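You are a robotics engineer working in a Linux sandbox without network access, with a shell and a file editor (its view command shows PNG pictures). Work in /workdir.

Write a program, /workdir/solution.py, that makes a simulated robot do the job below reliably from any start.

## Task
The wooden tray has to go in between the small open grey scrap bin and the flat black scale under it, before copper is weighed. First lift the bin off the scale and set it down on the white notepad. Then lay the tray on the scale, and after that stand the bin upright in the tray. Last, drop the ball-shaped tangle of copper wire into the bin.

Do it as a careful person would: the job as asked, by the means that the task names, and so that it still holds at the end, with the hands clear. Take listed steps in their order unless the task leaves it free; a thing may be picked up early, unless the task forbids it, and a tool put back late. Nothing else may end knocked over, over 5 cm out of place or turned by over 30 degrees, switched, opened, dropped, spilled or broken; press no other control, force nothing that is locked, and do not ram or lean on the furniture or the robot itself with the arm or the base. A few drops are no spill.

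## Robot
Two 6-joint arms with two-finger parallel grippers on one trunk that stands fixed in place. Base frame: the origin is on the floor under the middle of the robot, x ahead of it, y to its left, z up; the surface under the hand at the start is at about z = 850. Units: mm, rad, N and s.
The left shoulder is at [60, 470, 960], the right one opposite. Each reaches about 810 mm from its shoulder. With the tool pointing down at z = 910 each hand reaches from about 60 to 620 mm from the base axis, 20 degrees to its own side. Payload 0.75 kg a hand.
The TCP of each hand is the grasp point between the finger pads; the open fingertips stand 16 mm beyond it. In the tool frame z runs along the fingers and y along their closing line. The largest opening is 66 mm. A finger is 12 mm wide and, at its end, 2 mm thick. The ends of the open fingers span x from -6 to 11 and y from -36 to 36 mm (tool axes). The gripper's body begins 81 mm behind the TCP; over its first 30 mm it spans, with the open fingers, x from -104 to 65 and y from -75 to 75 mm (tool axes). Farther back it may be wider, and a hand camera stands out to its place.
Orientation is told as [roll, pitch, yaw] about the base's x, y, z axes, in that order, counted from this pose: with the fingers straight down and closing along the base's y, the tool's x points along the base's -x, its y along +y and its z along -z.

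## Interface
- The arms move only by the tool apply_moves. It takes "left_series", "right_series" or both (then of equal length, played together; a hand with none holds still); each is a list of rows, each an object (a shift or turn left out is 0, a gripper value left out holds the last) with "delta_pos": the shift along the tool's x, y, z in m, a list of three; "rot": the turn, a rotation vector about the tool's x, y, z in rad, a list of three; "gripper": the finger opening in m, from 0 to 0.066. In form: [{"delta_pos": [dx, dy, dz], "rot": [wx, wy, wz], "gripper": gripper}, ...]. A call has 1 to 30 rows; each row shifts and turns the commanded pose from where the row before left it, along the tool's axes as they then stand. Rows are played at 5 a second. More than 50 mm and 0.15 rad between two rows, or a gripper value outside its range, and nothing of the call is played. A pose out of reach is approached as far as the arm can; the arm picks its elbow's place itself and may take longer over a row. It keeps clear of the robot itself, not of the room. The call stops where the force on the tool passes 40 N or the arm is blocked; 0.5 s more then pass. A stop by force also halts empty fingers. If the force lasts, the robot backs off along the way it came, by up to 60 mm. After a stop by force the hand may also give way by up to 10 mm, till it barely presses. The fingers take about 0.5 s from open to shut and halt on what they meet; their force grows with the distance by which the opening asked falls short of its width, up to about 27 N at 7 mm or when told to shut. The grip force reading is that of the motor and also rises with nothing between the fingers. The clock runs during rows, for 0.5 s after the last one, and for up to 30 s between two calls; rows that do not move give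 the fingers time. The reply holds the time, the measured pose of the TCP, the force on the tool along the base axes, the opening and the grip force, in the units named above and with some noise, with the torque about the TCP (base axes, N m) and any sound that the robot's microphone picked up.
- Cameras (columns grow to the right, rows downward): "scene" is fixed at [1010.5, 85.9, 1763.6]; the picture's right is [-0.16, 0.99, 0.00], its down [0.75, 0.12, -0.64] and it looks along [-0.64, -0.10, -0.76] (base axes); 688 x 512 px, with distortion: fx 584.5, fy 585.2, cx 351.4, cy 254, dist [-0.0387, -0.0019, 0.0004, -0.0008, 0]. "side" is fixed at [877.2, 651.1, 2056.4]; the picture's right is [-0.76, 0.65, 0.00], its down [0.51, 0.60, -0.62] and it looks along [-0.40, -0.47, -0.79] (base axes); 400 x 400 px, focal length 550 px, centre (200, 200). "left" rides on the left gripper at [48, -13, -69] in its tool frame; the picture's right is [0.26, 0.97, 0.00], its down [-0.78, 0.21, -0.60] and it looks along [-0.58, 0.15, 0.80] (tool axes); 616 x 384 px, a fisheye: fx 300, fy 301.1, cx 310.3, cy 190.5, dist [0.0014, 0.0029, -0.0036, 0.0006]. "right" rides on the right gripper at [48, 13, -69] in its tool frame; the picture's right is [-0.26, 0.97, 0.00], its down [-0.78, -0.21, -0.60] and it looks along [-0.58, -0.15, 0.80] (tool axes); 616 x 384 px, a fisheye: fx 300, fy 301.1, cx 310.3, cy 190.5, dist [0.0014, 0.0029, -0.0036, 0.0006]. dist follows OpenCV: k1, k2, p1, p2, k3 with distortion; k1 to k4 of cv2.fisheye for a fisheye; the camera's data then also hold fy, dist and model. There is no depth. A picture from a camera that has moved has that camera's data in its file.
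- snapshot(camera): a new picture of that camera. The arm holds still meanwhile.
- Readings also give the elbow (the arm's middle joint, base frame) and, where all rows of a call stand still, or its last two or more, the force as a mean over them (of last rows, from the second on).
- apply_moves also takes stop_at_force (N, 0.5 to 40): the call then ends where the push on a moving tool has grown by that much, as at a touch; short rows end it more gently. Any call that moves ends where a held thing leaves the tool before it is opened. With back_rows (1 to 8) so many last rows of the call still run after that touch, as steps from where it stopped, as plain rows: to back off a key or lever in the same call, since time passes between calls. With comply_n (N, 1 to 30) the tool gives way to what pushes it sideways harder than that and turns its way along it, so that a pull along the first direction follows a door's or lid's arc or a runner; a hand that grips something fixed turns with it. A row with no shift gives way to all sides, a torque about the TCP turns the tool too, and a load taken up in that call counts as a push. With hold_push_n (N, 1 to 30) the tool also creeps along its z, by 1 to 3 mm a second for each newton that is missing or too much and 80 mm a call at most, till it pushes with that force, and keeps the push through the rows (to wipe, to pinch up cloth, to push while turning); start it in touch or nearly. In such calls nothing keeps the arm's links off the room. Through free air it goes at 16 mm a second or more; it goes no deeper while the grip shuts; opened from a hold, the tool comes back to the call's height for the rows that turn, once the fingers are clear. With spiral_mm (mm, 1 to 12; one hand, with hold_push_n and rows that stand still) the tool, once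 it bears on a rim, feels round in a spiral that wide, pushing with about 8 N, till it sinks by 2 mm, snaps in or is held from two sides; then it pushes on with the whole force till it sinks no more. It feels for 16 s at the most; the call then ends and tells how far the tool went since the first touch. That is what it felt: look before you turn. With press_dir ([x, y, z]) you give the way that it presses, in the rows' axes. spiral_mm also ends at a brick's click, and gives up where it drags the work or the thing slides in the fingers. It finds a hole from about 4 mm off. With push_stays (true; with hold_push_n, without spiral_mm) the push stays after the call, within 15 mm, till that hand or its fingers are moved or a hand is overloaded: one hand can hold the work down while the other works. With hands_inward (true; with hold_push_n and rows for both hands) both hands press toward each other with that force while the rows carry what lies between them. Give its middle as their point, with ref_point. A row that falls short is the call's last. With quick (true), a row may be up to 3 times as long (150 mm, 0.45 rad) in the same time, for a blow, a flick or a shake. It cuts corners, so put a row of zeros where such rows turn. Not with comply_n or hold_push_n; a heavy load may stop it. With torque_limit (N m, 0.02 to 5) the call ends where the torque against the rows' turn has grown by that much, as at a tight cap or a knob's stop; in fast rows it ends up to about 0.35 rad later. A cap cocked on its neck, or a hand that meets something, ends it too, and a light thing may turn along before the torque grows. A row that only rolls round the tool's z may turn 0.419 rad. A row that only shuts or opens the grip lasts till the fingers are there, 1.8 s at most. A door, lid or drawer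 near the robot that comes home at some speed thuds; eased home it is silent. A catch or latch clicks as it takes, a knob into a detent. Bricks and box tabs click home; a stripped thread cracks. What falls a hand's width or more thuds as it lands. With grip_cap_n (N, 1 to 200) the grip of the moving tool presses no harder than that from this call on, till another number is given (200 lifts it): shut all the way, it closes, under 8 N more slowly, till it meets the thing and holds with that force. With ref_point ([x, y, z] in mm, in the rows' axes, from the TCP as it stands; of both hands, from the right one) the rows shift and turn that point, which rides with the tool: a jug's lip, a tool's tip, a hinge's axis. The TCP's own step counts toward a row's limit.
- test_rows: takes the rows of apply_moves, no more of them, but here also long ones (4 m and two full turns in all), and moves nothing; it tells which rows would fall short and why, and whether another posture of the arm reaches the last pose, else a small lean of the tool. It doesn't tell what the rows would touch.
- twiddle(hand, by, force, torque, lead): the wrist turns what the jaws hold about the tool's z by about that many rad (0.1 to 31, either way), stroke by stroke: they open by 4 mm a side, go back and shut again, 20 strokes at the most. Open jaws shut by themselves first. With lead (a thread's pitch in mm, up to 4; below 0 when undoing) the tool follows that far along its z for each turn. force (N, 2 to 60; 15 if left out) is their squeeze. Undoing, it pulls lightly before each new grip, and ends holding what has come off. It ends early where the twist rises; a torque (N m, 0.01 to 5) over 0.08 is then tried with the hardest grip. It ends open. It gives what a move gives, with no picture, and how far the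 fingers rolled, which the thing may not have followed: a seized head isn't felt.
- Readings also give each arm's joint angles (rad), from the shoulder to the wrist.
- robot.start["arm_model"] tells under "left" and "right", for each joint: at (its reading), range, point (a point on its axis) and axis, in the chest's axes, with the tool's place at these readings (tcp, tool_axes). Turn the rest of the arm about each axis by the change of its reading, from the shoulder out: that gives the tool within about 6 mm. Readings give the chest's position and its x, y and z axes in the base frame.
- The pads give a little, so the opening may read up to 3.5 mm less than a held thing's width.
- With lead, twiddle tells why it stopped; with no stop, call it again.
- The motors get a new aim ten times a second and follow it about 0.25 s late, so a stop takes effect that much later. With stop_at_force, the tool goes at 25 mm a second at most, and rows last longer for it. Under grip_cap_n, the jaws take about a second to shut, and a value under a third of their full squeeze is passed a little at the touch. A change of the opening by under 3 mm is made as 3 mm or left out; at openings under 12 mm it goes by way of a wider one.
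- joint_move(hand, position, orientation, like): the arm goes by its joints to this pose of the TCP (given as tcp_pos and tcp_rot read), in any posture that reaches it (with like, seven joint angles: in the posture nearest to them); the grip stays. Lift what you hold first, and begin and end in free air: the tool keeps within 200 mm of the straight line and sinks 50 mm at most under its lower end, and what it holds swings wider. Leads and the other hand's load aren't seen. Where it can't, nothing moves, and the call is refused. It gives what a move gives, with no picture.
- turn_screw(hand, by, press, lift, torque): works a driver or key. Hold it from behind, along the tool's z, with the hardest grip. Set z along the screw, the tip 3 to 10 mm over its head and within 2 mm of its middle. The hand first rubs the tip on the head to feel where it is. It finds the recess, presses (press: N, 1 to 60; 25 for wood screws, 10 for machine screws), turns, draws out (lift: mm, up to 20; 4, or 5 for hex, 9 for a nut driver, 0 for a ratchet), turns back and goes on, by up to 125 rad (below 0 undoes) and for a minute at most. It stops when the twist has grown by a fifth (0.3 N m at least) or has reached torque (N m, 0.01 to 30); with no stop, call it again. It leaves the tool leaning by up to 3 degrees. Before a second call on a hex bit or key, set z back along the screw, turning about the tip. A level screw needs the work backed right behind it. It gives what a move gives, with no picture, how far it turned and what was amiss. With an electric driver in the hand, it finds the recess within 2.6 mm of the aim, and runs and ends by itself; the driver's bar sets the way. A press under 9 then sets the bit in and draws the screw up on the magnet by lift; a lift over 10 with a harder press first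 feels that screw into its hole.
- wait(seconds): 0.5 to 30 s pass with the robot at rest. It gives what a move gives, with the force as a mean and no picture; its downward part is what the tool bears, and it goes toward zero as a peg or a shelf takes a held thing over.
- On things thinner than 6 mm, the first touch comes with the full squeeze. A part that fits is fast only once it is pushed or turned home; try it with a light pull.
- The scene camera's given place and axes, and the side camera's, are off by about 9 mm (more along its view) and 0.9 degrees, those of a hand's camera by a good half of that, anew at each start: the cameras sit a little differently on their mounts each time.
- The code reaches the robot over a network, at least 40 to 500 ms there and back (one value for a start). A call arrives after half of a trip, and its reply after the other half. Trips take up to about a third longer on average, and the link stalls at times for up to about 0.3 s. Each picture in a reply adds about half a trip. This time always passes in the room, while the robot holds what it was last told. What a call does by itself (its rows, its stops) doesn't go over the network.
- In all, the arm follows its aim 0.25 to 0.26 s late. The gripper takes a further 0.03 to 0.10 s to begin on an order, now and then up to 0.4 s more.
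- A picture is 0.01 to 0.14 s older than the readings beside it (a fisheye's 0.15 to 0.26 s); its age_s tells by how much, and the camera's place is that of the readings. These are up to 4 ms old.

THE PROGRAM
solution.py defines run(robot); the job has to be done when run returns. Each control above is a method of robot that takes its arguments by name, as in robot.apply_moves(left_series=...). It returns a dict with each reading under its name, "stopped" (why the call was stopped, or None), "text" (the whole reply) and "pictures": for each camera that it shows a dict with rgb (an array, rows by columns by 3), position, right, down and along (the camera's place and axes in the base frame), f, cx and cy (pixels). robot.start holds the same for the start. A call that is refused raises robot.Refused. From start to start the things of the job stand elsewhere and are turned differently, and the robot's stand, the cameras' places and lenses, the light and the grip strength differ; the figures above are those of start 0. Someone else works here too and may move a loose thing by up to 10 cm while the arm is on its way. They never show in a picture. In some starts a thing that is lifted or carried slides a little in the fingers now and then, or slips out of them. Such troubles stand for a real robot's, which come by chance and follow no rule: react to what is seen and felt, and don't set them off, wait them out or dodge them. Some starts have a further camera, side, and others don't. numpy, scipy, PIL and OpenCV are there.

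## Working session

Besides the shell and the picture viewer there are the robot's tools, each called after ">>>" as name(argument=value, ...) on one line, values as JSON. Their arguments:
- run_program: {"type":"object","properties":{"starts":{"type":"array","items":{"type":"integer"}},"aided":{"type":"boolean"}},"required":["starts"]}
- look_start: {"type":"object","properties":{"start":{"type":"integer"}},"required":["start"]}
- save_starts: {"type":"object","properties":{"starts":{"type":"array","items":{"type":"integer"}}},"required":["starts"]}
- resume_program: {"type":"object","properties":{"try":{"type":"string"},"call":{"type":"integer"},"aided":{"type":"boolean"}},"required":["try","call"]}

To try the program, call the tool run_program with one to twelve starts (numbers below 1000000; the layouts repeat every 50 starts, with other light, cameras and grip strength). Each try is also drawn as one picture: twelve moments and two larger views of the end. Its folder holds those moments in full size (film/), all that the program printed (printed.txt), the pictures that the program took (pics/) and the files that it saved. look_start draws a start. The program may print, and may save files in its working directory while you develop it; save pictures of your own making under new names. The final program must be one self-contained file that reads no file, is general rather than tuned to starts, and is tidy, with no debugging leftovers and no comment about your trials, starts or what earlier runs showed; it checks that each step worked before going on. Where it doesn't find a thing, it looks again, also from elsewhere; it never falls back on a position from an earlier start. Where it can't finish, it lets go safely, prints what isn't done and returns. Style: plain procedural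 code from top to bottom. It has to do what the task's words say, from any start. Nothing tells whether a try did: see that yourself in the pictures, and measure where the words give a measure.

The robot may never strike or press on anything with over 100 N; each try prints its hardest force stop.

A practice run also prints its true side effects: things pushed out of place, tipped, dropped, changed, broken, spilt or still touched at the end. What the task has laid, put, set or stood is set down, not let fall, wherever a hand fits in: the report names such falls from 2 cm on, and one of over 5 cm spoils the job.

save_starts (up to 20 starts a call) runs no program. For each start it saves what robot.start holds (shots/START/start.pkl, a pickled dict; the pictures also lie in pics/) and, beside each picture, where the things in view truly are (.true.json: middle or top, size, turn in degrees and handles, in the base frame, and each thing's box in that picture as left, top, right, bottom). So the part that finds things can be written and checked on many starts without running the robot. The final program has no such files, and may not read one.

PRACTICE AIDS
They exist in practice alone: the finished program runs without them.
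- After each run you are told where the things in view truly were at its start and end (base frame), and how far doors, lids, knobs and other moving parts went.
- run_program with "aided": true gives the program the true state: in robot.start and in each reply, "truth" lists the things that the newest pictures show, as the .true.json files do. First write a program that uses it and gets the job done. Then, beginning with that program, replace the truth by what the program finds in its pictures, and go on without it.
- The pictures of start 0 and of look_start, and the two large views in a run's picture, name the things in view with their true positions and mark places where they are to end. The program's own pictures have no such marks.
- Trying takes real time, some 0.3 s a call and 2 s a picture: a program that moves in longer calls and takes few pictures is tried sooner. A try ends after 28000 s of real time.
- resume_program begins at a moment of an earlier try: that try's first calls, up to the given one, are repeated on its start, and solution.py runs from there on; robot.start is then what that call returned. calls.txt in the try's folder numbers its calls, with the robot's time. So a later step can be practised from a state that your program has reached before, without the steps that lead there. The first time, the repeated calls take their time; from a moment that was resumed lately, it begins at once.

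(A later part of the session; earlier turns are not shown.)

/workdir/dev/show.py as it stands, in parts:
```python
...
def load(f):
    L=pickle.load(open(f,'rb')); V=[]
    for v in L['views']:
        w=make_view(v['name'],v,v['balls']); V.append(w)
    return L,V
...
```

>>> run_program(starts=[200,215,219,221,223,224,226,227,228,229,230,233])

```text
start 200: the program ran to its end; ended at 375 s after 296 calls; force stops 0; side effects: none; picture: runs/044_start200/film.png
truly, at the start (base frame, mm): parts bin middle [460.0, -10.0, 931.0], turned 90.0 degrees; notepad middle [363.0, -294.0, 854.0], turned -146.0 degrees; wooden tray middle [391.0, 268.0, 865.0], turned -91.0 degrees; kitchen scale pan top [458.0, -10.0, 868.0], turned -90.0 degrees; wooden tray top [391.0, 268.0, 858.0], turned -91.0 degrees; tangled copper wad middle [648.0, 110.0, 886.0], turned -1.0 degrees; parts bin top [460.0, -10.0, 873.0], turned 90.0 degrees; kitchen scale middle [440.0, -10.0, 859.0], turned -90.0 degrees; steel rule middle [624.0, -514.0, 851.0], turned 122.0 degrees
truly, at the end (base frame, mm): parts bin middle [467.0, -24.0, 938.0], turned 179.0 degrees; notepad middle [363.0, -294.0, 854.0], turned -146.0 degrees; wooden tray middle [468.0, -25.0, 883.0], turned -90.0 degrees; tangled copper wad middle [449.0, 14.0, 910.0], turned -145.0 degrees; kitchen scale tare button middle [354.0, -65.0, 869.0], slid to -0.0 (shut 0.0, open 2.0); varnish tin lid middle [600.0, -260.0, 857.0], turned 90.0 degrees; copper wire hank middle [622.0, 290.0, 858.0], turned 42.0 degrees; kitchen scale middle [440.0, -10.0, 859.0], turned -90.0 degrees; green scrap carton middle [674.0, 354.0, 915.0], turned 51.0 degrees
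truly, parts that move: kitchen scale tare button slides from 0 (shut) to 2 (open) mm: -0 at the start, -0 to -0 on the way, -0 at the end; small red pliers handle turns from 0 (shut) to 32 (open) degrees: 0 at the start, 0 to 0 on the way, 0 at the end
The job is done.

start 215: the program ran to its end; ended at 426 s after 307 calls; force stops 0; side effects: none; picture: runs/044_start215/film.png
truly, at the start (base frame, mm): parts bin middle [460.0, 40.0, 931.0], turned 90.0 degrees; notepad middle [356.0, -237.0, 854.0], turned 52.0 degrees; wooden tray middle [370.0, 281.0, 865.0], turned -5.0 degrees; kitchen scale pan top [458.0, 40.0, 868.0], turned -90.0 degrees; wooden tray top [370.0, 281.0, 858.0], turned -5.0 degrees; tangled copper wad middle [631.0, 168.0, 886.0], turned 169.0 degrees; parts bin top [460.0, 40.0, 873.0], turned 90.0 degrees; kitchen scale middle [440.0, 40.0, 859.0], turned -90.0 degrees; steel rule middle [624.0, -464.0, 851.0], turned 122.0 degrees
truly, at the end (base frame, mm): parts bin middle [464.0, 37.0, 938.0], turned -179.0 degrees; notepad middle [356.0, -237.0, 854.0], turned 52.0 degrees; wooden tray middle [467.0, 38.0, 883.0], turned -90.0 degrees; kitchen scale pan top [458.0, 40.0, 868.0], turned -90.0 degrees; wooden tray top [467.0, 38.0, 876.0], turned -90.0 degrees; tangled copper wad middle [460.0, 100.0, 910.0], turned -127.0 degrees; parts bin top [464.0, 37.0, 880.0], turned -179.0 degrees; kitchen scale middle [440.0, 40.0, 859.0], turned -90.0 degrees; kitchen scale tare button middle [354.0, -15.0, 869.0], slid to -0.0 (shut 0.0, open 2.0); copper wire hank middle [622.0, 340.0, 858.0], turned 42.0 degrees; varnish tin lid middle [600.0, -210.0, 857.0], turned 90.0 degrees
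truly, parts that move: kitchen scale tare button slides from 0 (shut) to 2 (open) mm: -0 at the start, -0 to -0 on the way, -0 at the end; small red pliers handle turns from 0 (shut) to 32 (open) degrees: 0 at the start, 0 to 0 on the way, 0 at the end
The job is done.

start 219: the program ran to its end; ended at 404 s after 273 calls; force stops 0; side effects: none; picture: runs/044_start219/film.png
truly, at the start (base frame, mm): parts bin middle [510.0, 40.0, 931.0], turned 90.0 degrees; notepad middle [429.0, -285.0, 854.0], turned 69.0 degrees; wooden tray middle [408.0, 289.0, 865.0], turned -80.0 degrees; kitchen scale pan top [508.0, 40.0, 868.0], turned -90.0 degrees; wooden tray top [408.0, 289.0, 858.0], turned -80.0 degrees; tangled copper wad middle [670.0, 170.0, 886.0], turned 90.0 degrees; parts bin top [510.0, 40.0, 873.0], turned 90.0 degrees; kitchen scale middle [490.0, 40.0, 859.0], turned -90.0 degrees
truly, at the end (base frame, mm): parts bin middle [518.0, 15.0, 938.0], turned 180.0 degrees; notepad middle [429.0, -285.0, 854.0], turned 69.0 degrees; wooden tray middle [517.0, 15.0, 883.0], turned -90.0 degrees; wooden tray top [517.0, 15.0, 876.0], turned -90.0 degrees; tangled copper wad middle [516.0, 83.0, 916.0], turned 77.0 degrees; parts bin top [518.0, 15.0, 880.0], turned 180.0 degrees; kitchen scale tare button middle [404.0, -15.0, 869.0], slid to -0.0 (shut 0.0, open 2.0); kitchen scale middle [490.0, 40.0, 859.0], turned -90.0 degrees
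truly, parts that move: kitchen scale tare button slides from 0 (shut) to 2 (open) mm: 1.1 at the start, -0 to 1.1 on the way, -0 at the end; small red pliers handle turns from 0 (shut) to 32 (open) degrees: 0 at the start, 0 to 0 on the way, 0 at the end
The job is done.

start 221: the program ran to its end; ended at 484 s after 314 calls; force stops 0; side effects: none; picture: runs/044_start221/film.png
truly, at the start (base frame, mm): parts bin middle [460.0, 40.0, 931.0], turned 90.0 degrees; notepad middle [345.0, -246.0, 854.0], turned -77.0 degrees; wooden tray middle [395.0, 280.0, 865.0], turned 180.0 degrees; kitchen scale pan top [458.0, 40.0, 868.0], turned -90.0 degrees; wooden tray top [395.0, 280.0, 858.0], turned 180.0 degrees; tangled copper wad middle [626.0, 197.0, 886.0], turned -83.0 degrees; parts bin top [460.0, 40.0, 873.0], turned 90.0 degrees; kitchen scale middle [440.0, 40.0, 859.0], turned -90.0 degrees; steel rule middle [624.0, -464.0, 851.0], turned 122.0 degrees
truly, at the end (base frame, mm): parts bin middle [470.0, 40.0, 938.0], turned 180.0 degrees; notepad middle [345.0, -246.0, 854.0], turned -77.0 degrees; wooden tray middle [470.0, 42.0, 883.0], turned 90.0 degrees; tangled copper wad middle [473.0, 88.0, 916.0], turned -118.0 degrees; kitchen scale tare button middle [354.0, -15.0, 869.0], slid to -0.0 (shut 0.0, open 2.0); kitchen scale middle [440.0, 40.0, 859.0], turned -90.0 degrees; varnish tin lid middle [600.0, -210.0, 857.0], turned 90.0 degrees; copper wire hank middle [622.0, 340.0, 858.0], turned 42.0 degrees
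truly, parts that move: kitchen scale tare button slides from 0 (shut) to 2 (open) mm: 1.1 at the start, -0 to 1.4 on the way, -0 at the end; small red pliers handle turns from 0 (shut) to 32 (open) degrees: 0 at the start, 0 to 0 on the way, 0 at the end
Trouble: the left arm stopped in row 5 (left hand): the held thing left the tool; the commanded pose is now the measured one
The job is done.

start 223: the program ran to its end; ended at 384 s after 269 calls; force stops 0; side effects: none; picture: runs/044_start223/film.png
truly, at the start (base frame, mm): parts bin middle [460.0, 40.0, 931.0], turned 90.0 degrees; notepad middle [374.0, -189.0, 854.0], turned -176.0 degrees; wooden tray middle [373.0, 338.0, 865.0], turned 98.0 degrees; kitchen scale pan top [458.0, 40.0, 868.0], turned -90.0 degrees; wooden tray top [373.0, 338.0, 858.0], turned 98.0 degrees; tangled copper wad middle [613.0, 189.0, 886.0], turned -78.0 degrees; parts bin top [460.0, 40.0, 873.0], turned 90.0 degrees; kitchen scale middle [440.0, 40.0, 859.0], turned -90.0 degrees; steel rule middle [624.0, -464.0, 851.0], turned 122.0 degrees
truly, at the end (base frame, mm): parts bin middle [468.0, 21.0, 938.0], turned -179.0 degrees; notepad middle [374.0, -189.0, 854.0], turned -176.0 degrees; wooden tray middle [468.0, 24.0, 883.0], turned 91.0 degrees; tangled copper wad middle [474.0, 61.0, 916.0], turned -123.0 degrees; kitchen scale tare button middle [354.0, -15.0, 869.0], slid to -0.0 (shut 0.0, open 2.0); kitchen scale middle [440.0, 40.0, 859.0], turned -90.0 degrees; varnish tin lid middle [600.0, -210.0, 857.0], turned 90.0 degrees; copper wire hank middle [622.0, 340.0, 858.0], turned 42.0 degrees
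truly, parts that move: kitchen scale tare button slides from 0 (shut) to 2 (open) mm: -0 at the start, -0 to -0 on the way, -0 at the end; small red pliers handle turns from 0 (shut) to 32 (open) degrees: 0 at the start, 0 to 0 on the way, 0 at the end
The job is done.

start 224: the program ran to its end; ended at 372 s after 267 calls; force stops 0; side effects: none; picture: runs/044_start224/film.png
truly, at the start (base frame, mm): parts bin middle [460.0, 40.0, 931.0], turned 90.0 degrees; notepad middle [349.0, -219.0, 854.0], turned 94.0 degrees; wooden tray middle [366.0, 278.0, 865.0], turned -169.0 degrees; kitchen scale pan top [458.0, 40.0, 868.0], turned -90.0 degrees; wooden tray top [366.0, 278.0, 858.0], turned -169.0 degrees; tangled copper wad middle [605.0, 180.0, 886.0], turned -89.0 degrees; parts bin top [460.0, 40.0, 873.0], turned 90.0 degrees; kitchen scale middle [440.0, 40.0, 859.0], turned -90.0 degrees; steel rule middle [624.0, -464.0, 851.0], turned 122.0 degrees
truly, at the end (base frame, mm): parts bin middle [467.0, 15.0, 938.0], turned -180.0 degrees; notepad middle [349.0, -219.0, 854.0], turned 94.0 degrees; wooden tray middle [468.0, 17.0, 883.0], turned 90.0 degrees; tangled copper wad middle [485.0, 39.0, 916.0], turned -137.0 degrees; kitchen scale tare button middle [354.0, -15.0, 869.0], slid to -0.0 (shut 0.0, open 2.0); kitchen scale middle [440.0, 40.0, 859.0], turned -90.0 degrees; varnish tin lid middle [600.0, -210.0, 857.0], turned 90.0 degrees; copper wire hank middle [622.0, 340.0, 858.0], turned 42.0 degrees
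truly, parts that move: kitchen scale tare button slides from 0 (shut) to 2 (open) mm: 1.1 at the start, -0 to 1.3 on the way, -0 at the end; small red pliers handle turns from 0 (shut) to 32 (open) degrees: 0 at the start, 0 to 0 on the way, 0 at the end
The job is done.

start 226: the program ran to its end; ended at 498 s after 331 calls; force stops 0; side effects: none; picture: runs/044_start226/film.png
truly, at the start (base frame, mm): parts bin middle [510.0, 40.0, 931.0], turned 90.0 degrees; notepad middle [377.0, -249.0, 854.0], turned -174.0 degrees; wooden tray middle [442.0, 313.0, 865.0], turned -84.0 degrees; kitchen scale pan top [508.0, 40.0, 868.0], turned -90.0 degrees; wooden tray top [442.0, 313.0, 858.0], turned -84.0 degrees; tangled copper wad middle [684.0, 158.0, 886.0], turned 170.0 degrees; parts bin top [510.0, 40.0, 873.0], turned 90.0 degrees; kitchen scale middle [490.0, 40.0, 859.0], turned -90.0 degrees
truly, at the end (base frame, mm): parts bin middle [516.0, 23.0, 938.0], turned 180.0 degrees; notepad middle [377.0, -249.0, 854.0], turned -174.0 degrees; wooden tray middle [518.0, 25.0, 883.0], turned -90.0 degrees; kitchen scale pan top [508.0, 40.0, 868.0], turned -90.0 degrees; tangled copper wad middle [541.0, 35.0, 929.0], turned -141.0 degrees; kitchen scale tare button middle [404.0, -15.0, 869.0], slid to -0.0 (shut 0.0, open 2.0); kitchen scale middle [490.0, 40.0, 859.0], turned -90.0 degrees
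truly, parts that move: kitchen scale tare button slides from 0 (shut) to 2 (open) mm: -0 at the start, -0 to -0 on the way, -0 at the end; small red pliers handle turns from 0 (shut) to 32 (open) degrees: 0 at the start, 0 to 0 on the way, 0 at the end
The job is done.

start 227: the program ran to its end; ended at 392 s after 274 calls; force stops 0; side effects: none; picture: runs/044_start227/film.png
truly, at the start (base frame, mm): parts bin middle [510.0, 40.0, 931.0], turned 90.0 degrees; notepad middle [416.0, -252.0, 854.0], turned -29.0 degrees; wooden tray middle [425.0, 301.0, 865.0], turned -112.0 degrees; kitchen scale pan top [508.0, 40.0, 868.0], turned -90.0 degrees; wooden tray top [425.0, 301.0, 858.0], turned -112.0 degrees; tangled copper wad middle [673.0, 184.0, 886.0], turned -113.0 degrees; parts bin top [510.0, 40.0, 873.0], turned 90.0 degrees; kitchen scale middle [490.0, 40.0, 859.0], turned -90.0 degrees
truly, at the end (base frame, mm): parts bin middle [514.0, 29.0, 938.0], turned -180.0 degrees; notepad middle [416.0, -252.0, 854.0], turned -29.0 degrees; wooden tray middle [517.0, 28.0, 883.0], turned -90.0 degrees; kitchen scale pan top [508.0, 40.0, 868.0], turned -90.0 degrees; tangled copper wad middle [477.0, 102.0, 928.0], turned -165.0 degrees; parts bin top [514.0, 29.0, 880.0], turned -180.0 degrees; kitchen scale tare button middle [404.0, -15.0, 869.0], slid to -0.0 (shut 0.0, open 2.0); kitchen scale middle [490.0, 40.0, 859.0], turned -90.0 degrees
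truly, parts that move: kitchen scale tare button slides from 0 (shut) to 2 (open) mm: 1.1 at the start, -0 to 1.1 on the way, -0 at the end; small red pliers handle turns from 0 (shut) to 32 (open) degrees: 0 at the start, 0 to 0 on the way, 0 at the end
The job is done.

start 228: the program ran to its end; ended at 358 s after 296 calls; force stops 0; side effects: none; picture: runs/044_start228/film.png
truly, at the start (base frame, mm): parts bin middle [460.0, -10.0, 931.0], turned 90.0 degrees; notepad middle [390.0, -341.0, 854.0], turned 29.0 degrees; wooden tray middle [397.0, 285.0, 865.0], turned 93.0 degrees; kitchen scale pan top [458.0, -10.0, 868.0], turned -90.0 degrees; wooden tray top [397.0, 285.0, 858.0], turned 93.0 degrees; tangled copper wad middle [620.0, 120.0, 886.0], turned 90.0 degrees; parts bin top [460.0, -10.0, 873.0], turned 90.0 degrees; kitchen scale middle [440.0, -10.0, 859.0], turned -90.0 degrees; steel rule middle [624.0, -514.0, 851.0], turned 122.0 degrees
truly, at the end (base frame, mm): parts bin middle [468.0, -28.0, 938.0], turned -179.0 degrees; notepad middle [390.0, -341.0, 854.0], turned 28.0 degrees; wooden tray middle [467.0, -32.0, 883.0], turned 90.0 degrees; tangled copper wad middle [471.0, -3.0, 916.0], turned 62.0 degrees; kitchen scale tare button middle [354.0, -65.0, 869.0], slid to -0.0 (shut 0.0, open 2.0); varnish tin lid middle [600.0, -260.0, 857.0], turned 90.0 degrees; copper wire hank middle [622.0, 290.0, 858.0], turned 42.0 degrees; kitchen scale middle [440.0, -10.0, 859.0], turned -90.0 degrees; green scrap carton middle [674.0, 354.0, 915.0], turned 51.0 degrees
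truly, parts that move: kitchen scale tare button slides from 0 (shut) to 2 (open) mm: -0 at the start, -0 to -0 on the way, -0 at the end; small red pliers handle turns from 0 (shut) to 32 (open) degrees: 0 at the start, 0 to 0 on the way, 0 at the end
The job is done.

start 229: the program ran to its end; ended at 417 s after 310 calls; force stops 0; side effects: none; picture: runs/044_start229/film.png
truly, at the start (base frame, mm): parts bin middle [460.0, 40.0, 931.0], turned 90.0 degrees; notepad middle [383.0, -251.0, 854.0], turned -126.0 degrees; wooden tray middle [368.0, 270.0, 865.0], turned 90.0 degrees; kitchen scale pan top [458.0, 40.0, 868.0], turned -90.0 degrees; wooden tray top [368.0, 270.0, 858.0], turned 90.0 degrees; tangled copper wad middle [632.0, 146.0, 886.0], turned 5.0 degrees; parts bin top [460.0, 40.0, 873.0], turned 90.0 degrees; kitchen scale middle [440.0, 40.0, 859.0], turned -90.0 degrees; steel rule middle [624.0, -464.0, 851.0], turned 122.0 degrees
truly, at the end (base frame, mm): parts bin middle [466.0, 20.0, 938.0], turned -180.0 degrees; notepad middle [383.0, -251.0, 854.0], turned -126.0 degrees; wooden tray middle [466.0, 20.0, 883.0], turned 90.0 degrees; wooden tray top [466.0, 20.0, 876.0], turned 90.0 degrees; tangled copper wad middle [473.0, 52.0, 916.0], turned 45.0 degrees; kitchen scale tare button middle [354.0, -15.0, 869.0], slid to -0.0 (shut 0.0, open 2.0); kitchen scale middle [440.0, 40.0, 859.0], turned -90.0 degrees; varnish tin lid middle [600.0, -210.0, 857.0], turned 90.0 degrees; copper wire hank middle [622.0, 340.0, 858.0], turned 42.0 degrees
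truly, parts that move: kitchen scale tare button slides from 0 (shut) to 2 (open) mm: -0 at the start, -0 to -0 on the way, -0 at the end; small red pliers handle turns from 0 (shut) to 32 (open) degrees: 0 at the start, 0 to 0 on the way, 0 at the end
The job is done.

start 230: the program ran to its end; ended at 401 s after 313 calls; force stops 0; side effects: none; picture: runs/044_start230/film.png
truly, at the start (base frame, mm): parts bin middle [460.0, -10.0, 931.0], turned 90.0 degrees; notepad middle [400.0, -243.0, 854.0], turned 100.0 degrees; wooden tray middle [355.0, 250.0, 865.0], turned -87.0 degrees; kitchen scale pan top [458.0, -10.0, 868.0], turned -90.0 degrees; wooden tray top [355.0, 250.0, 858.0], turned -87.0 degrees; tangled copper wad middle [636.0, 78.0, 886.0], turned -13.0 degrees; parts bin top [460.0, -10.0, 873.0], turned 90.0 degrees; kitchen scale middle [440.0, -10.0, 859.0], turned -90.0 degrees; steel rule middle [624.0, -514.0, 851.0], turned 122.0 degrees
truly, at the end (base frame, mm): parts bin middle [467.0, -32.0, 938.0], turned 180.0 degrees; notepad middle [400.0, -243.0, 854.0], turned 100.0 degrees; wooden tray middle [470.0, -29.0, 883.0], turned -90.0 degrees; kitchen scale pan top [458.0, -10.0, 868.0], turned -90.0 degrees; wooden tray top [470.0, -29.0, 876.0], turned -90.0 degrees; tangled copper wad middle [460.0, -61.0, 910.0], turned -58.0 degrees; parts bin top [467.0, -32.0, 880.0], turned 180.0 degrees; kitchen scale tare button middle [354.0, -65.0, 869.0], slid to -0.0 (shut 0.0, open 2.0); varnish tin lid middle [600.0, -260.0, 857.0], turned 90.0 degrees; kitchen scale middle [440.0, -10.0, 859.0], turned -90.0 degrees; copper wire hank middle [622.0, 290.0, 858.0], turned 42.0 degrees
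truly, parts that move: kitchen scale tare button slides from 0 (shut) to 2 (open) mm: -0 at the start, -0 to -0 on the way, -0 at the end; small red pliers handle turns from 0 (shut) to 32 (open) degrees: 0 at the start, 0 to 0 on the way, 0 at the end
The job is done.

start 233: the program ran to its end; ended at 747 s after 590 calls; force stops 0; side effects: none; picture: runs/044_start233/film.png
truly, at the start (base frame, mm): parts bin middle [460.0, -10.0, 931.0], turned 90.0 degrees; notepad middle [412.0, -315.0, 854.0], turned 14.0 degrees; wooden tray middle [390.0, 256.0, 865.0], turned -89.0 degrees; kitchen scale pan top [458.0, -10.0, 868.0], turned -90.0 degrees; wooden tray top [390.0, 256.0, 858.0], turned -89.0 degrees; tangled copper wad middle [619.0, 131.0, 886.0], turned -111.0 degrees; parts bin top [460.0, -10.0, 873.0], turned 90.0 degrees; kitchen scale middle [440.0, -10.0, 859.0], turned -90.0 degrees; steel rule middle [624.0, -514.0, 851.0], turned 122.0 degrees
truly, at the end (base frame, mm): parts bin middle [469.0, -13.0, 938.0], turned 179.0 degrees; notepad middle [412.0, -315.0, 854.0], turned 14.0 degrees; wooden tray middle [471.0, -11.0, 883.0], turned -90.0 degrees; kitchen scale pan top [458.0, -10.0, 868.0], turned -90.0 degrees; wooden tray top [471.0, -11.0, 876.0], turned -90.0 degrees; tangled copper wad middle [476.0, -43.0, 910.0], turned -105.0 degrees; parts bin top [469.0, -13.0, 880.0], turned 179.0 degrees; kitchen scale tare button middle [354.0, -65.0, 869.0], slid to -0.0 (shut 0.0, open 2.0); varnish tin lid middle [600.0, -260.0, 857.0], turned 90.0 degrees; kitchen scale middle [440.0, -10.0, 859.0], turned -90.0 degrees; copper wire hank middle [622.0, 290.0, 858.0], turned 42.0 degrees
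truly, parts that move: kitchen scale tare button slides from 0 (shut) to 2 (open) mm: -0 at the start, -0 to -0 on the way, -0 at the end; small red pliers handle turns from 0 (shut) to 32 (open) degrees: 0 at the start, 0 to 0 on the way, 0 at the end
Trouble: the left arm stopped in row 4 (left hand): the held thing left the tool; the commanded pose is now the measured one
Trouble: the right arm stopped in row 4 (right hand): the held thing left the tool; the commanded pose is now the measured one
The job is done.
```

```bash
cd /workdir; ls runs/044_start221; cat runs/044_start221/printed.txt; grep -rh "tare button slides" runs/*/*.txt | cut -c1-150 | sort | uniq -c | head; cat runs/044_start233/printed.txt; grep -c . runs/044_start233/calls.txt; python3 - <<'E'
import json,glob
for f in sorted(glob.glob('/workdir/shots/21/pics/*.true.json')):
    for t in json.load(open(f)):
        if 'scale' in t['name'] or 'bin' in t['name']: print(f[-22:],t)
E
```

```text
calls.txt
film
film.png
pics
printed.txt
solution.py
Trouble: the left arm stopped in row 5 (left hand): the held thing left the tool; the commanded pose is now the measured one
The job is done.
Trouble: the left arm stopped in row 4 (left hand): the held thing left the tool; the commanded pose is now the measured one
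Trouble: the right arm stopped in row 4 (right hand): the held thing left the tool; the commanded pose is now the measured one
The job is done.
590Traceback (most recent call last):
  File "<stdin>", line 4, in <module>
TypeError: string indices must be integers, not 'str'
```

View /workdir/runs/044_start233/film.png

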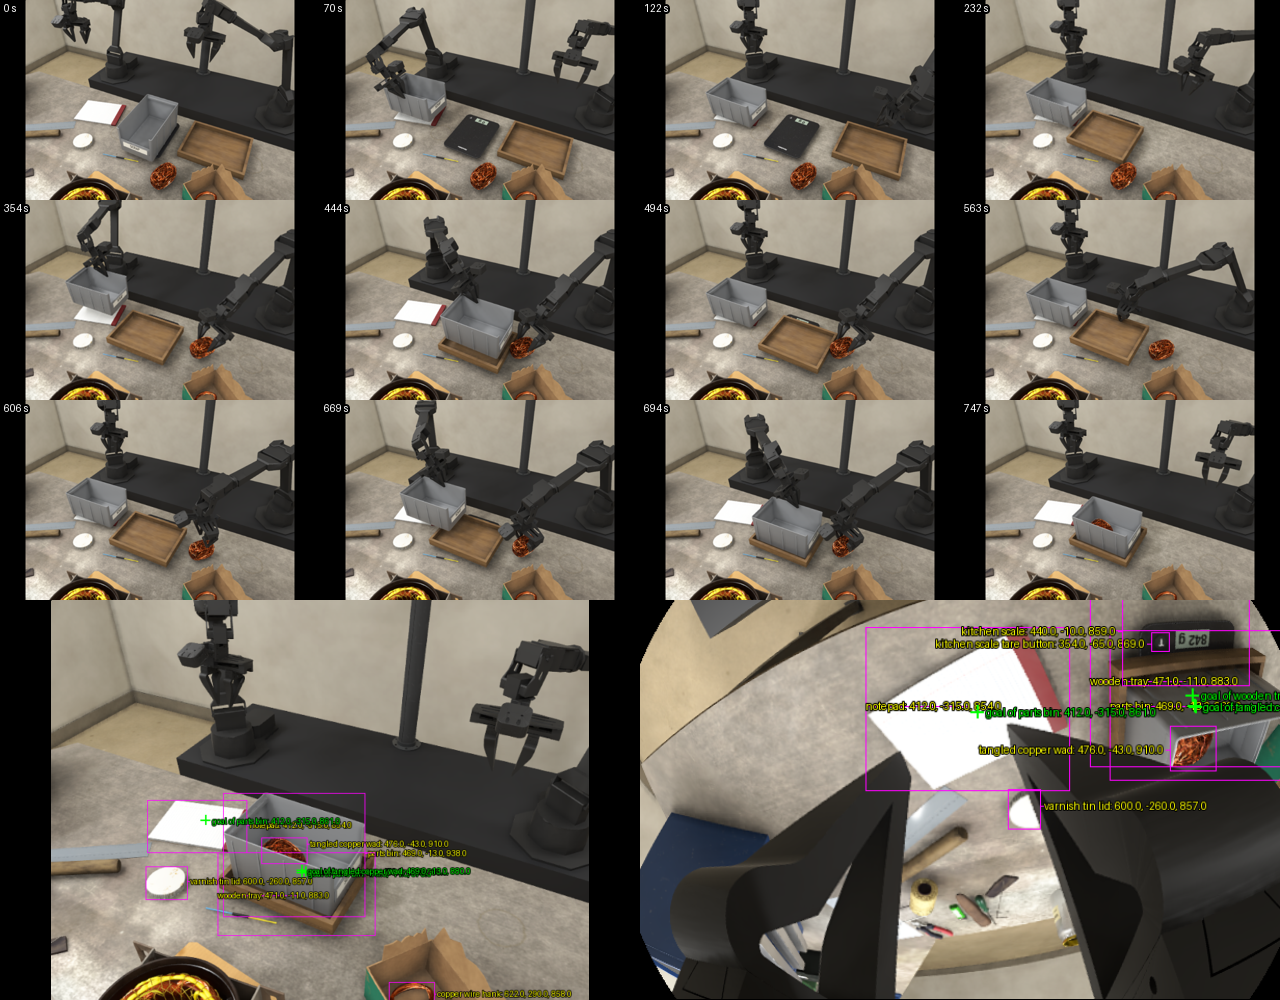

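>>> run_program(starts=[234,235,236,238,239,253,255,256,260,262,264,272])

```text
start 234: the program ran to its end; ended at 486 s after 317 calls; force stops 0; side effects: none; picture: runs/045_start234/film.png
truly, at the start (base frame, mm): parts bin middle [460.0, -10.0, 931.0], turned 90.0 degrees; notepad middle [375.0, -345.0, 854.0], turned 80.0 degrees; wooden tray middle [378.0, 274.0, 865.0], turned 89.0 degrees; kitchen scale pan top [458.0, -10.0, 868.0], turned -90.0 degrees; wooden tray top [378.0, 274.0, 858.0], turned 88.0 degrees; tangled copper wad middle [640.0, 87.0, 886.0], turned -8.0 degrees; parts bin top [460.0, -10.0, 873.0], turned 90.0 degrees; kitchen scale middle [440.0, -10.0, 859.0], turned -90.0 degrees; steel rule middle [624.0, -514.0, 851.0], turned 122.0 degrees
truly, at the end (base frame, mm): parts bin middle [469.0, -34.0, 938.0], turned 178.0 degrees; notepad middle [375.0, -345.0, 854.0], turned 80.0 degrees; wooden tray middle [467.0, -31.0, 883.0], turned 90.0 degrees; tangled copper wad middle [503.0, 17.0, 921.0], turned 1.0 degrees; kitchen scale tare button middle [354.0, -65.0, 869.0], slid to -0.0 (shut 0.0, open 2.0); varnish tin lid middle [600.0, -260.0, 857.0], turned 90.0 degrees; copper wire hank middle [622.0, 290.0, 858.0], turned 42.0 degrees; kitchen scale middle [440.0, -10.0, 859.0], turned -90.0 degrees; green scrap carton middle [674.0, 354.0, 915.0], turned 51.0 degrees
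truly, parts that move: kitchen scale tare button slides from 0 (shut) to 2 (open) mm: -0 at the start, -0 to -0 on the way, -0 at the end; small red pliers handle turns from 0 (shut) to 32 (open) degrees: 0 at the start, 0 to 0 on the way, 0 at the end
The job is done.

start 235: the program ran to its end; ended at 411 s after 268 calls; force stops 0; side effects: none; picture: runs/045_start235/film.png
truly, at the start (base frame, mm): parts bin middle [460.0, -60.0, 931.0], turned 90.0 degrees; notepad middle [358.0, -326.0, 854.0], turned -168.0 degrees; wooden tray middle [344.0, 211.0, 865.0], turned -87.0 degrees; kitchen scale pan top [458.0, -60.0, 868.0], turned -90.0 degrees; wooden tray top [344.0, 211.0, 858.0], turned -87.0 degrees; tangled copper wad middle [624.0, 79.0, 886.0], turned -80.0 degrees; parts bin top [460.0, -60.0, 873.0], turned 90.0 degrees; kitchen scale middle [440.0, -60.0, 859.0], turned -90.0 degrees
truly, at the end (base frame, mm): parts bin middle [469.0, -70.0, 938.0], turned 180.0 degrees; notepad middle [358.0, -326.0, 854.0], turned -168.0 degrees; wooden tray middle [466.0, -71.0, 883.0], turned -90.0 degrees; tangled copper wad middle [488.0, -4.0, 910.0], turned -30.0 degrees; kitchen scale tare button middle [354.0, -115.0, 869.0], slid to -0.0 (shut 0.0, open 2.0); kitchen scale middle [440.0, -60.0, 859.0], turned -90.0 degrees; varnish tin lid middle [600.0, -310.0, 857.0], turned 90.0 degrees; copper wire hank middle [622.0, 240.0, 858.0], turned 42.0 degrees; green scrap carton middle [674.0, 304.0, 915.0], turned 51.0 degrees
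truly, parts that move: kitchen scale tare button slides from 0 (shut) to 2 (open) mm: -0 at the start, -0 to -0 on the way, -0 at the end; small red pliers handle turns from 0 (shut) to 32 (open) degrees: 0 at the start, 0 to 0 on the way, 0 at the end
The job is done.

start 236: the program ran to its end; ended at 372 s after 298 calls; force stops 0; side effects: none; picture: runs/045_start236/film.png
truly, at the start (base frame, mm): parts bin middle [460.0, -10.0, 931.0], turned 90.0 degrees; notepad middle [362.0, -306.0, 854.0], turned -138.0 degrees; wooden tray middle [395.0, 230.0, 865.0], turned 180.0 degrees; kitchen scale pan top [458.0, -10.0, 868.0], turned -90.0 degrees; wooden tray top [395.0, 230.0, 858.0], turned 180.0 degrees; tangled copper wad middle [601.0, 135.0, 886.0], turned 72.0 degrees; parts bin top [460.0, -10.0, 873.0], turned 90.0 degrees; kitchen scale middle [440.0, -10.0, 859.0], turned -90.0 degrees; steel rule middle [624.0, -514.0, 851.0], turned 122.0 degrees
truly, at the end (base frame, mm): parts bin middle [469.0, -27.0, 938.0], turned -179.0 degrees; notepad middle [362.0, -306.0, 854.0], turned -138.0 degrees; wooden tray middle [470.0, -25.0, 883.0], turned 90.0 degrees; tangled copper wad middle [483.0, 3.0, 916.0], turned 30.0 degrees; kitchen scale tare button middle [354.0, -65.0, 869.0], slid to -0.0 (shut 0.0, open 2.0); varnish tin lid middle [600.0, -260.0, 857.0], turned 90.0 degrees; copper wire hank middle [622.0, 290.0, 858.0], turned 42.0 degrees; kitchen scale middle [440.0, -10.0, 859.0], turned -90.0 degrees; green scrap carton middle [674.0, 354.0, 915.0], turned 51.0 degrees
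truly, parts that move: kitchen scale tare button slides from 0 (shut) to 2 (open) mm: -0 at the start, -0 to -0 on the way, -0 at the end; small red pliers handle turns from 0 (shut) to 32 (open) degrees: 0 at the start, 0 to 0 on the way, 0 at the end
Trouble: the right arm stopped in row 1 (right hand): the held thing left the tool; the commanded pose is now the measured one
The job is done.

start 238: the program ran to its end; ended at 369 s after 307 calls; force stops 0; side effects: none; picture: runs/045_start238/film.png
truly, at the start (base frame, mm): parts bin middle [460.0, -10.0, 931.0], turned 90.0 degrees; notepad middle [375.0, -270.0, 854.0], turned 107.0 degrees; wooden tray middle [375.0, 252.0, 865.0], turned 98.0 degrees; kitchen scale pan top [458.0, -10.0, 868.0], turned -90.0 degrees; wooden tray top [375.0, 252.0, 858.0], turned 97.0 degrees; tangled copper wad middle [639.0, 134.0, 886.0], turned 25.0 degrees; parts bin top [460.0, -10.0, 873.0], turned 90.0 degrees; kitchen scale middle [440.0, -10.0, 859.0], turned -90.0 degrees; steel rule middle [624.0, -514.0, 851.0], turned 122.0 degrees
truly, at the end (base frame, mm): parts bin middle [464.0, -10.0, 938.0], turned -179.0 degrees; notepad middle [375.0, -270.0, 854.0], turned 107.0 degrees; wooden tray middle [466.0, -7.0, 883.0], turned 90.0 degrees; tangled copper wad middle [463.0, 32.0, 916.0], turned 36.0 degrees; kitchen scale tare button middle [354.0, -65.0, 869.0], slid to -0.0 (shut 0.0, open 2.0); varnish tin lid middle [600.0, -260.0, 857.0], turned 90.0 degrees; copper wire hank middle [622.0, 290.0, 858.0], turned 42.0 degrees; kitchen scale middle [440.0, -10.0, 859.0], turned -90.0 degrees; green scrap carton middle [674.0, 354.0, 915.0], turned 51.0 degrees
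truly, parts that move: kitchen scale tare button slides from 0 (shut) to 2 (open) mm: -0 at the start, -0 to -0 on the way, -0 at the end; small red pliers handle turns from 0 (shut) to 32 (open) degrees: 0 at the start, 0 to 0 on the way, 0 at the end
The job is done.

start 239: the program ran to its end; ended at 557 s after 358 calls; force stops 0; side effects: none; picture: runs/045_start239/film.png
truly, at the start (base frame, mm): parts bin middle [460.0, 40.0, 931.0], turned 90.0 degrees; notepad middle [337.0, -252.0, 854.0], turned 10.0 degrees; wooden tray middle [360.0, 261.0, 865.0], turned -5.0 degrees; kitchen scale pan top [458.0, 40.0, 868.0], turned -90.0 degrees; wooden tray top [360.0, 261.0, 858.0], turned -5.0 degrees; tangled copper wad middle [640.0, 180.0, 886.0], turned 179.0 degrees; parts bin top [460.0, 40.0, 873.0], turned 90.0 degrees; kitchen scale middle [440.0, 40.0, 859.0], turned -90.0 degrees; steel rule middle [624.0, -464.0, 851.0], turned 122.0 degrees
truly, at the end (base frame, mm): parts bin middle [467.0, 39.0, 938.0], turned 180.0 degrees; notepad middle [337.0, -252.0, 854.0], turned 10.0 degrees; wooden tray middle [467.0, 41.0, 883.0], turned -90.0 degrees; tangled copper wad middle [493.0, 59.0, 916.0], turned -150.0 degrees; kitchen scale tare button middle [354.0, -15.0, 869.0], slid to -0.0 (shut 0.0, open 2.0); varnish tin lid middle [600.0, -210.0, 857.0], turned 90.0 degrees; kitchen scale middle [440.0, 40.0, 859.0], turned -90.0 degrees; copper wire hank middle [622.0, 340.0, 858.0], turned 42.0 degrees
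truly, parts that move: kitchen scale tare button slides from 0 (shut) to 2 (open) mm: -0 at the start, -0 to -0 on the way, -0 at the end; small red pliers handle turns from 0 (shut) to 32 (open) degrees: 0 at the start, 0 to 0 on the way, 0 at the end
Trouble: the right arm stopped in row 6 (right hand): the held thing left the tool; the commanded pose is now the measured one
The job is done.

start 253: the program ran to its end; ended at 380 s after 277 calls; force stops 0; side effects: none; picture: runs/045_start253/film.png
truly, at the start (base frame, mm): parts bin middle [460.0, -10.0, 931.0], turned 90.0 degrees; notepad middle [338.0, -266.0, 854.0], turned -177.0 degrees; wooden tray middle [370.0, 255.0, 865.0], turned 176.0 degrees; kitchen scale pan top [458.0, -10.0, 868.0], turned -90.0 degrees; wooden tray top [370.0, 255.0, 858.0], turned 176.0 degrees; tangled copper wad middle [591.0, 129.0, 886.0], turned -93.0 degrees; parts bin top [460.0, -10.0, 873.0], turned 90.0 degrees; kitchen scale middle [440.0, -10.0, 859.0], turned -90.0 degrees; steel rule middle [624.0, -514.0, 851.0], turned 122.0 degrees
truly, at the end (base frame, mm): parts bin middle [471.0, -43.0, 938.0], turned 180.0 degrees; notepad middle [338.0, -266.0, 854.0], turned -177.0 degrees; wooden tray middle [470.0, -39.0, 883.0], turned 90.0 degrees; kitchen scale pan top [458.0, -10.0, 868.0], turned -90.0 degrees; tangled copper wad middle [500.0, -34.0, 929.0], turned -139.0 degrees; kitchen scale tare button middle [354.0, -65.0, 869.0], slid to -0.0 (shut 0.0, open 2.0); varnish tin lid middle [600.0, -260.0, 857.0], turned 90.0 degrees; kitchen scale middle [440.0, -10.0, 859.0], turned -90.0 degrees; copper wire hank middle [622.0, 290.0, 858.0], turned 42.0 degrees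; green scrap carton middle [674.0, 354.0, 915.0], turned 51.0 degrees
truly, parts that move: kitchen scale tare button slides from 0 (shut) to 2 (open) mm: -0 at the start, -0 to -0 on the way, -0 at the end; small red pliers handle turns from 0 (shut) to 32 (open) degrees: 0 at the start, 0 to 0 on the way, 0 at the end
The job is done.

start 255: the program ran to its end; ended at 348 s after 274 calls; force stops 0; side effects: none; picture: runs/045_start255/film.png
truly, at the start (base frame, mm): parts bin middle [460.0, 40.0, 931.0], turned 90.0 degrees; notepad middle [394.0, -256.0, 854.0], turned -10.0 degrees; wooden tray middle [366.0, 285.0, 865.0], turned 97.0 degrees; kitchen scale pan top [458.0, 40.0, 868.0], turned -90.0 degrees; wooden tray top [366.0, 285.0, 858.0], turned 97.0 degrees; tangled copper wad middle [590.0, 186.0, 886.0], turned -92.0 degrees; parts bin top [460.0, 40.0, 873.0], turned 90.0 degrees; kitchen scale middle [440.0, 40.0, 859.0], turned -90.0 degrees; steel rule middle [624.0, -464.0, 851.0], turned 122.0 degrees
truly, at the end (base frame, mm): parts bin middle [470.0, 18.0, 938.0], turned 179.0 degrees; notepad middle [394.0, -256.0, 854.0], turned -10.0 degrees; wooden tray middle [470.0, 20.0, 883.0], turned 90.0 degrees; tangled copper wad middle [479.0, 46.0, 916.0], turned -152.0 degrees; kitchen scale tare button middle [354.0, -15.0, 869.0], slid to -0.0 (shut 0.0, open 2.0); varnish tin lid middle [600.0, -210.0, 857.0], turned 90.0 degrees; kitchen scale middle [440.0, 40.0, 859.0], turned -90.0 degrees; copper wire hank middle [622.0, 340.0, 858.0], turned 42.0 degrees; green scrap carton middle [674.0, 404.0, 915.0], turned 51.0 degrees; steel rule middle [624.0, -464.0, 851.0], turned 122.0 degrees
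truly, parts that move: kitchen scale tare button slides from 0 (shut) to 2 (open) mm: -0 at the start, -0 to -0 on the way, -0 at the end; small red pliers handle turns from 0 (shut) to 32 (open) degrees: 0 at the start, 0 to 0 on the way, 0 at the end
The job is done.

start 256: the program ran to its end; ended at 346 s after 272 calls; force stops 0; side effects: none; picture: runs/045_start256/film.png
truly, at the start (base frame, mm): parts bin middle [460.0, -10.0, 931.0], turned 90.0 degrees; notepad middle [374.0, -329.0, 854.0], turned 172.0 degrees; wooden tray middle [384.0, 272.0, 865.0], turned 177.0 degrees; kitchen scale pan top [458.0, -10.0, 868.0], turned -90.0 degrees; wooden tray top [384.0, 272.0, 858.0], turned 177.0 degrees; tangled copper wad middle [637.0, 136.0, 886.0], turned -85.0 degrees; parts bin top [460.0, -10.0, 873.0], turned 90.0 degrees; kitchen scale middle [440.0, -10.0, 859.0], turned -90.0 degrees; steel rule middle [624.0, -514.0, 851.0], turned 122.0 degrees
truly, at the end (base frame, mm): parts bin middle [467.0, -10.0, 938.0], turned -180.0 degrees; notepad middle [374.0, -329.0, 854.0], turned 172.0 degrees; wooden tray middle [467.0, -9.0, 883.0], turned 90.0 degrees; tangled copper wad middle [475.0, 27.0, 916.0], turned -128.0 degrees; kitchen scale tare button middle [354.0, -65.0, 869.0], slid to -0.0 (shut 0.0, open 2.0); varnish tin lid middle [600.0, -260.0, 857.0], turned 90.0 degrees; kitchen scale middle [440.0, -10.0, 859.0], turned -90.0 degrees; copper wire hank middle [622.0, 290.0, 858.0], turned 42.0 degrees; green scrap carton middle [674.0, 354.0, 915.0], turned 51.0 degrees
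truly, parts that move: kitchen scale tare button slides from 0 (shut) to 2 (open) mm: -0 at the start, -0 to -0 on the way, -0 at the end; small red pliers handle turns from 0 (shut) to 32 (open) degrees: 0 at the start, 0 to 0 on the way, 0 at the end
The job is done.

start 260: the program ran to its end; ended at 354 s after 281 calls; force stops 0; side effects: none; picture: runs/045_start260/film.png
truly, at the start (base frame, mm): parts bin middle [460.0, 40.0, 931.0], turned 90.0 degrees; notepad middle [341.0, -243.0, 854.0], turned -157.0 degrees; wooden tray middle [383.0, 373.0, 865.0], turned 74.0 degrees; kitchen scale pan top [458.0, 40.0, 868.0], turned -90.0 degrees; wooden tray top [383.0, 373.0, 858.0], turned 73.0 degrees; tangled copper wad middle [604.0, 176.0, 886.0], turned 83.0 degrees; parts bin top [460.0, 40.0, 873.0], turned 90.0 degrees; kitchen scale middle [440.0, 40.0, 859.0], turned -90.0 degrees; steel rule middle [624.0, -464.0, 851.0], turned 122.0 degrees
truly, at the end (base frame, mm): parts bin middle [468.0, 10.0, 938.0], turned 0.0 degrees; notepad middle [341.0, -243.0, 854.0], turned -157.0 degrees; wooden tray middle [469.0, 13.0, 883.0], turned 90.0 degrees; tangled copper wad middle [448.0, 41.0, 910.0], turned -121.0 degrees; parts bin top [468.0, 10.0, 880.0], turned 0.0 degrees; kitchen scale tare button middle [354.0, -15.0, 869.0], slid to -0.0 (shut 0.0, open 2.0); kitchen scale middle [440.0, 40.0, 859.0], turned -90.0 degrees; varnish tin lid middle [600.0, -210.0, 857.0], turned 90.0 degrees; copper wire hank middle [622.0, 340.0, 858.0], turned 42.0 degrees; green scrap carton middle [674.0, 404.0, 915.0], turned 51.0 degrees
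truly, parts that move: kitchen scale tare button slides from 0 (shut) to 2 (open) mm: 1.1 at the start, -0 to 1.2 on the way, -0 at the end; small red pliers handle turns from 0 (shut) to 32 (open) degrees: 0 at the start, 0 to 0 on the way, 0 at the end
The job is done.

start 262: the program ran to its end; ended at 162 s after 131 calls; force stops 0; side effects: none; picture: runs/045_start262/film.png
truly, at the start (base frame, mm): parts bin middle [460.0, 40.0, 931.0], turned 90.0 degrees; notepad middle [392.0, -219.0, 854.0], turned 101.0 degrees; wooden tray middle [410.0, 280.0, 865.0], turned -90.0 degrees; kitchen scale pan top [458.0, 40.0, 868.0], turned -90.0 degrees; wooden tray top [410.0, 280.0, 858.0], turned -90.0 degrees; tangled copper wad middle [609.0, 186.0, 886.0], turned -77.0 degrees; parts bin top [460.0, 40.0, 873.0], turned 90.0 degrees; kitchen scale middle [440.0, 40.0, 859.0], turned -90.0 degrees; steel rule middle [624.0, -464.0, 851.0], turned 122.0 degrees
truly, at the end (base frame, mm): parts bin middle [460.0, 40.0, 931.0], turned 90.0 degrees; notepad middle [392.0, -219.0, 854.0], turned 101.0 degrees; wooden tray middle [410.0, 280.0, 865.0], turned -90.0 degrees; kitchen scale pan top [458.0, 40.0, 868.0], turned -90.0 degrees; wooden tray top [410.0, 280.0, 858.0], turned -90.0 degrees; tangled copper wad middle [609.0, 186.0, 886.0], turned -77.0 degrees; parts bin top [460.0, 40.0, 873.0], turned 90.0 degrees; kitchen scale middle [440.0, 40.0, 859.0], turned -90.0 degrees; varnish tin lid middle [600.0, -210.0, 857.0], turned 90.0 degrees; copper wire hank middle [622.0, 340.0, 858.0], turned 42.0 degrees
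truly, parts that move: kitchen scale tare button slides from 0 (shut) to 2 (open) mm: 1.1 at the start, 1.1 to 1.1 on the way, 1.1 at the end
Trouble: the right hand's camera does not show its fingers and the things
Trouble: the right hand's camera does not show its fingers and the things
Trouble: the right hand's camera does not show its fingers and the things
Trouble: the right hand's camera does not show its fingers and the things
Trouble: the right hand's camera does not show its fingers and the things
Trouble: the right hand's camera does not show its fingers and the things
Not done: set the bin on the notepad
Not done: lay the tray on the scale
Not done: stand the bin in the tray
Not done: drop the copper wad into the bin

start 264: the program ran to its end; ended at 350 s after 263 calls; force stops 0; side effects: none; picture: runs/045_start264/film.png
truly, at the start (base frame, mm): parts bin middle [460.0, -60.0, 931.0], turned 90.0 degrees; notepad middle [365.0, -306.0, 854.0], turned 114.0 degrees; wooden tray middle [367.0, 246.0, 865.0], turned 73.0 degrees; kitchen scale pan top [458.0, -60.0, 868.0], turned -90.0 degrees; wooden tray top [367.0, 246.0, 858.0], turned 73.0 degrees; tangled copper wad middle [629.0, 76.0, 886.0], turned 102.0 degrees; parts bin top [460.0, -60.0, 873.0], turned 90.0 degrees; kitchen scale middle [440.0, -60.0, 859.0], turned -90.0 degrees
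truly, at the end (base frame, mm): parts bin middle [466.0, -72.0, 938.0], turned -180.0 degrees; notepad middle [365.0, -306.0, 854.0], turned 114.0 degrees; wooden tray middle [468.0, -71.0, 883.0], turned 90.0 degrees; kitchen scale pan top [458.0, -60.0, 868.0], turned -90.0 degrees; wooden tray top [468.0, -71.0, 876.0], turned 90.0 degrees; tangled copper wad middle [440.0, -72.0, 910.0], turned 111.0 degrees; parts bin top [466.0, -72.0, 880.0], turned -180.0 degrees; kitchen scale tare button middle [354.0, -115.0, 869.0], slid to -0.0 (shut 0.0, open 2.0); kitchen scale middle [440.0, -60.0, 859.0], turned -90.0 degrees; varnish tin lid middle [600.0, -310.0, 857.0], turned 90.0 degrees; copper wire hank middle [622.0, 240.0, 858.0], turned 42.0 degrees; green scrap carton middle [674.0, 304.0, 915.0], turned 51.0 degrees
truly, parts that move: kitchen scale tare button slides from 0 (shut) to 2 (open) mm: -0 at the start, -0 to -0 on the way, -0 at the end; small red pliers handle turns from 0 (shut) to 32 (open) degrees: 0 at the start, 0 to 0 on the way, 0 at the end
The job is done.

start 272: the program ran to its end; ended at 339 s after 277 calls; force stops 0; side effects: none; picture: runs/045_start272/film.png
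truly, at the start (base frame, mm): parts bin middle [460.0, -10.0, 931.0], turned 90.0 degrees; notepad middle [366.0, -316.0, 854.0], turned -146.0 degrees; wooden tray middle [395.0, 230.0, 865.0], turned 180.0 degrees; kitchen scale pan top [458.0, -10.0, 868.0], turned -90.0 degrees; wooden tray top [395.0, 230.0, 858.0], turned 180.0 degrees; tangled copper wad middle [628.0, 159.0, 886.0], turned 92.0 degrees; parts bin top [460.0, -10.0, 873.0], turned 90.0 degrees; kitchen scale middle [440.0, -10.0, 859.0], turned -90.0 degrees
truly, at the end (base frame, mm): parts bin middle [469.0, -7.0, 938.0], turned -179.0 degrees; notepad middle [366.0, -316.0, 854.0], turned -146.0 degrees; wooden tray middle [471.0, -8.0, 883.0], turned 90.0 degrees; tangled copper wad middle [478.0, 41.0, 916.0], turned 54.0 degrees; kitchen scale tare button middle [354.0, -65.0, 869.0], slid to -0.0 (shut 0.0, open 2.0); varnish tin lid middle [600.0, -260.0, 857.0], turned 90.0 degrees; kitchen scale middle [440.0, -10.0, 859.0], turned -90.0 degrees; copper wire hank middle [622.0, 290.0, 858.0], turned 42.0 degrees
truly, parts that move: kitchen scale tare button slides from 0 (shut) to 2 (open) mm: -0 at the start, -0 to -0 on the way, -0 at the end; small red pliers handle turns from 0 (shut) to 32 (open) degrees: 0 at the start, 0 to 0 on the way, 0 at the end
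The job is done.
```

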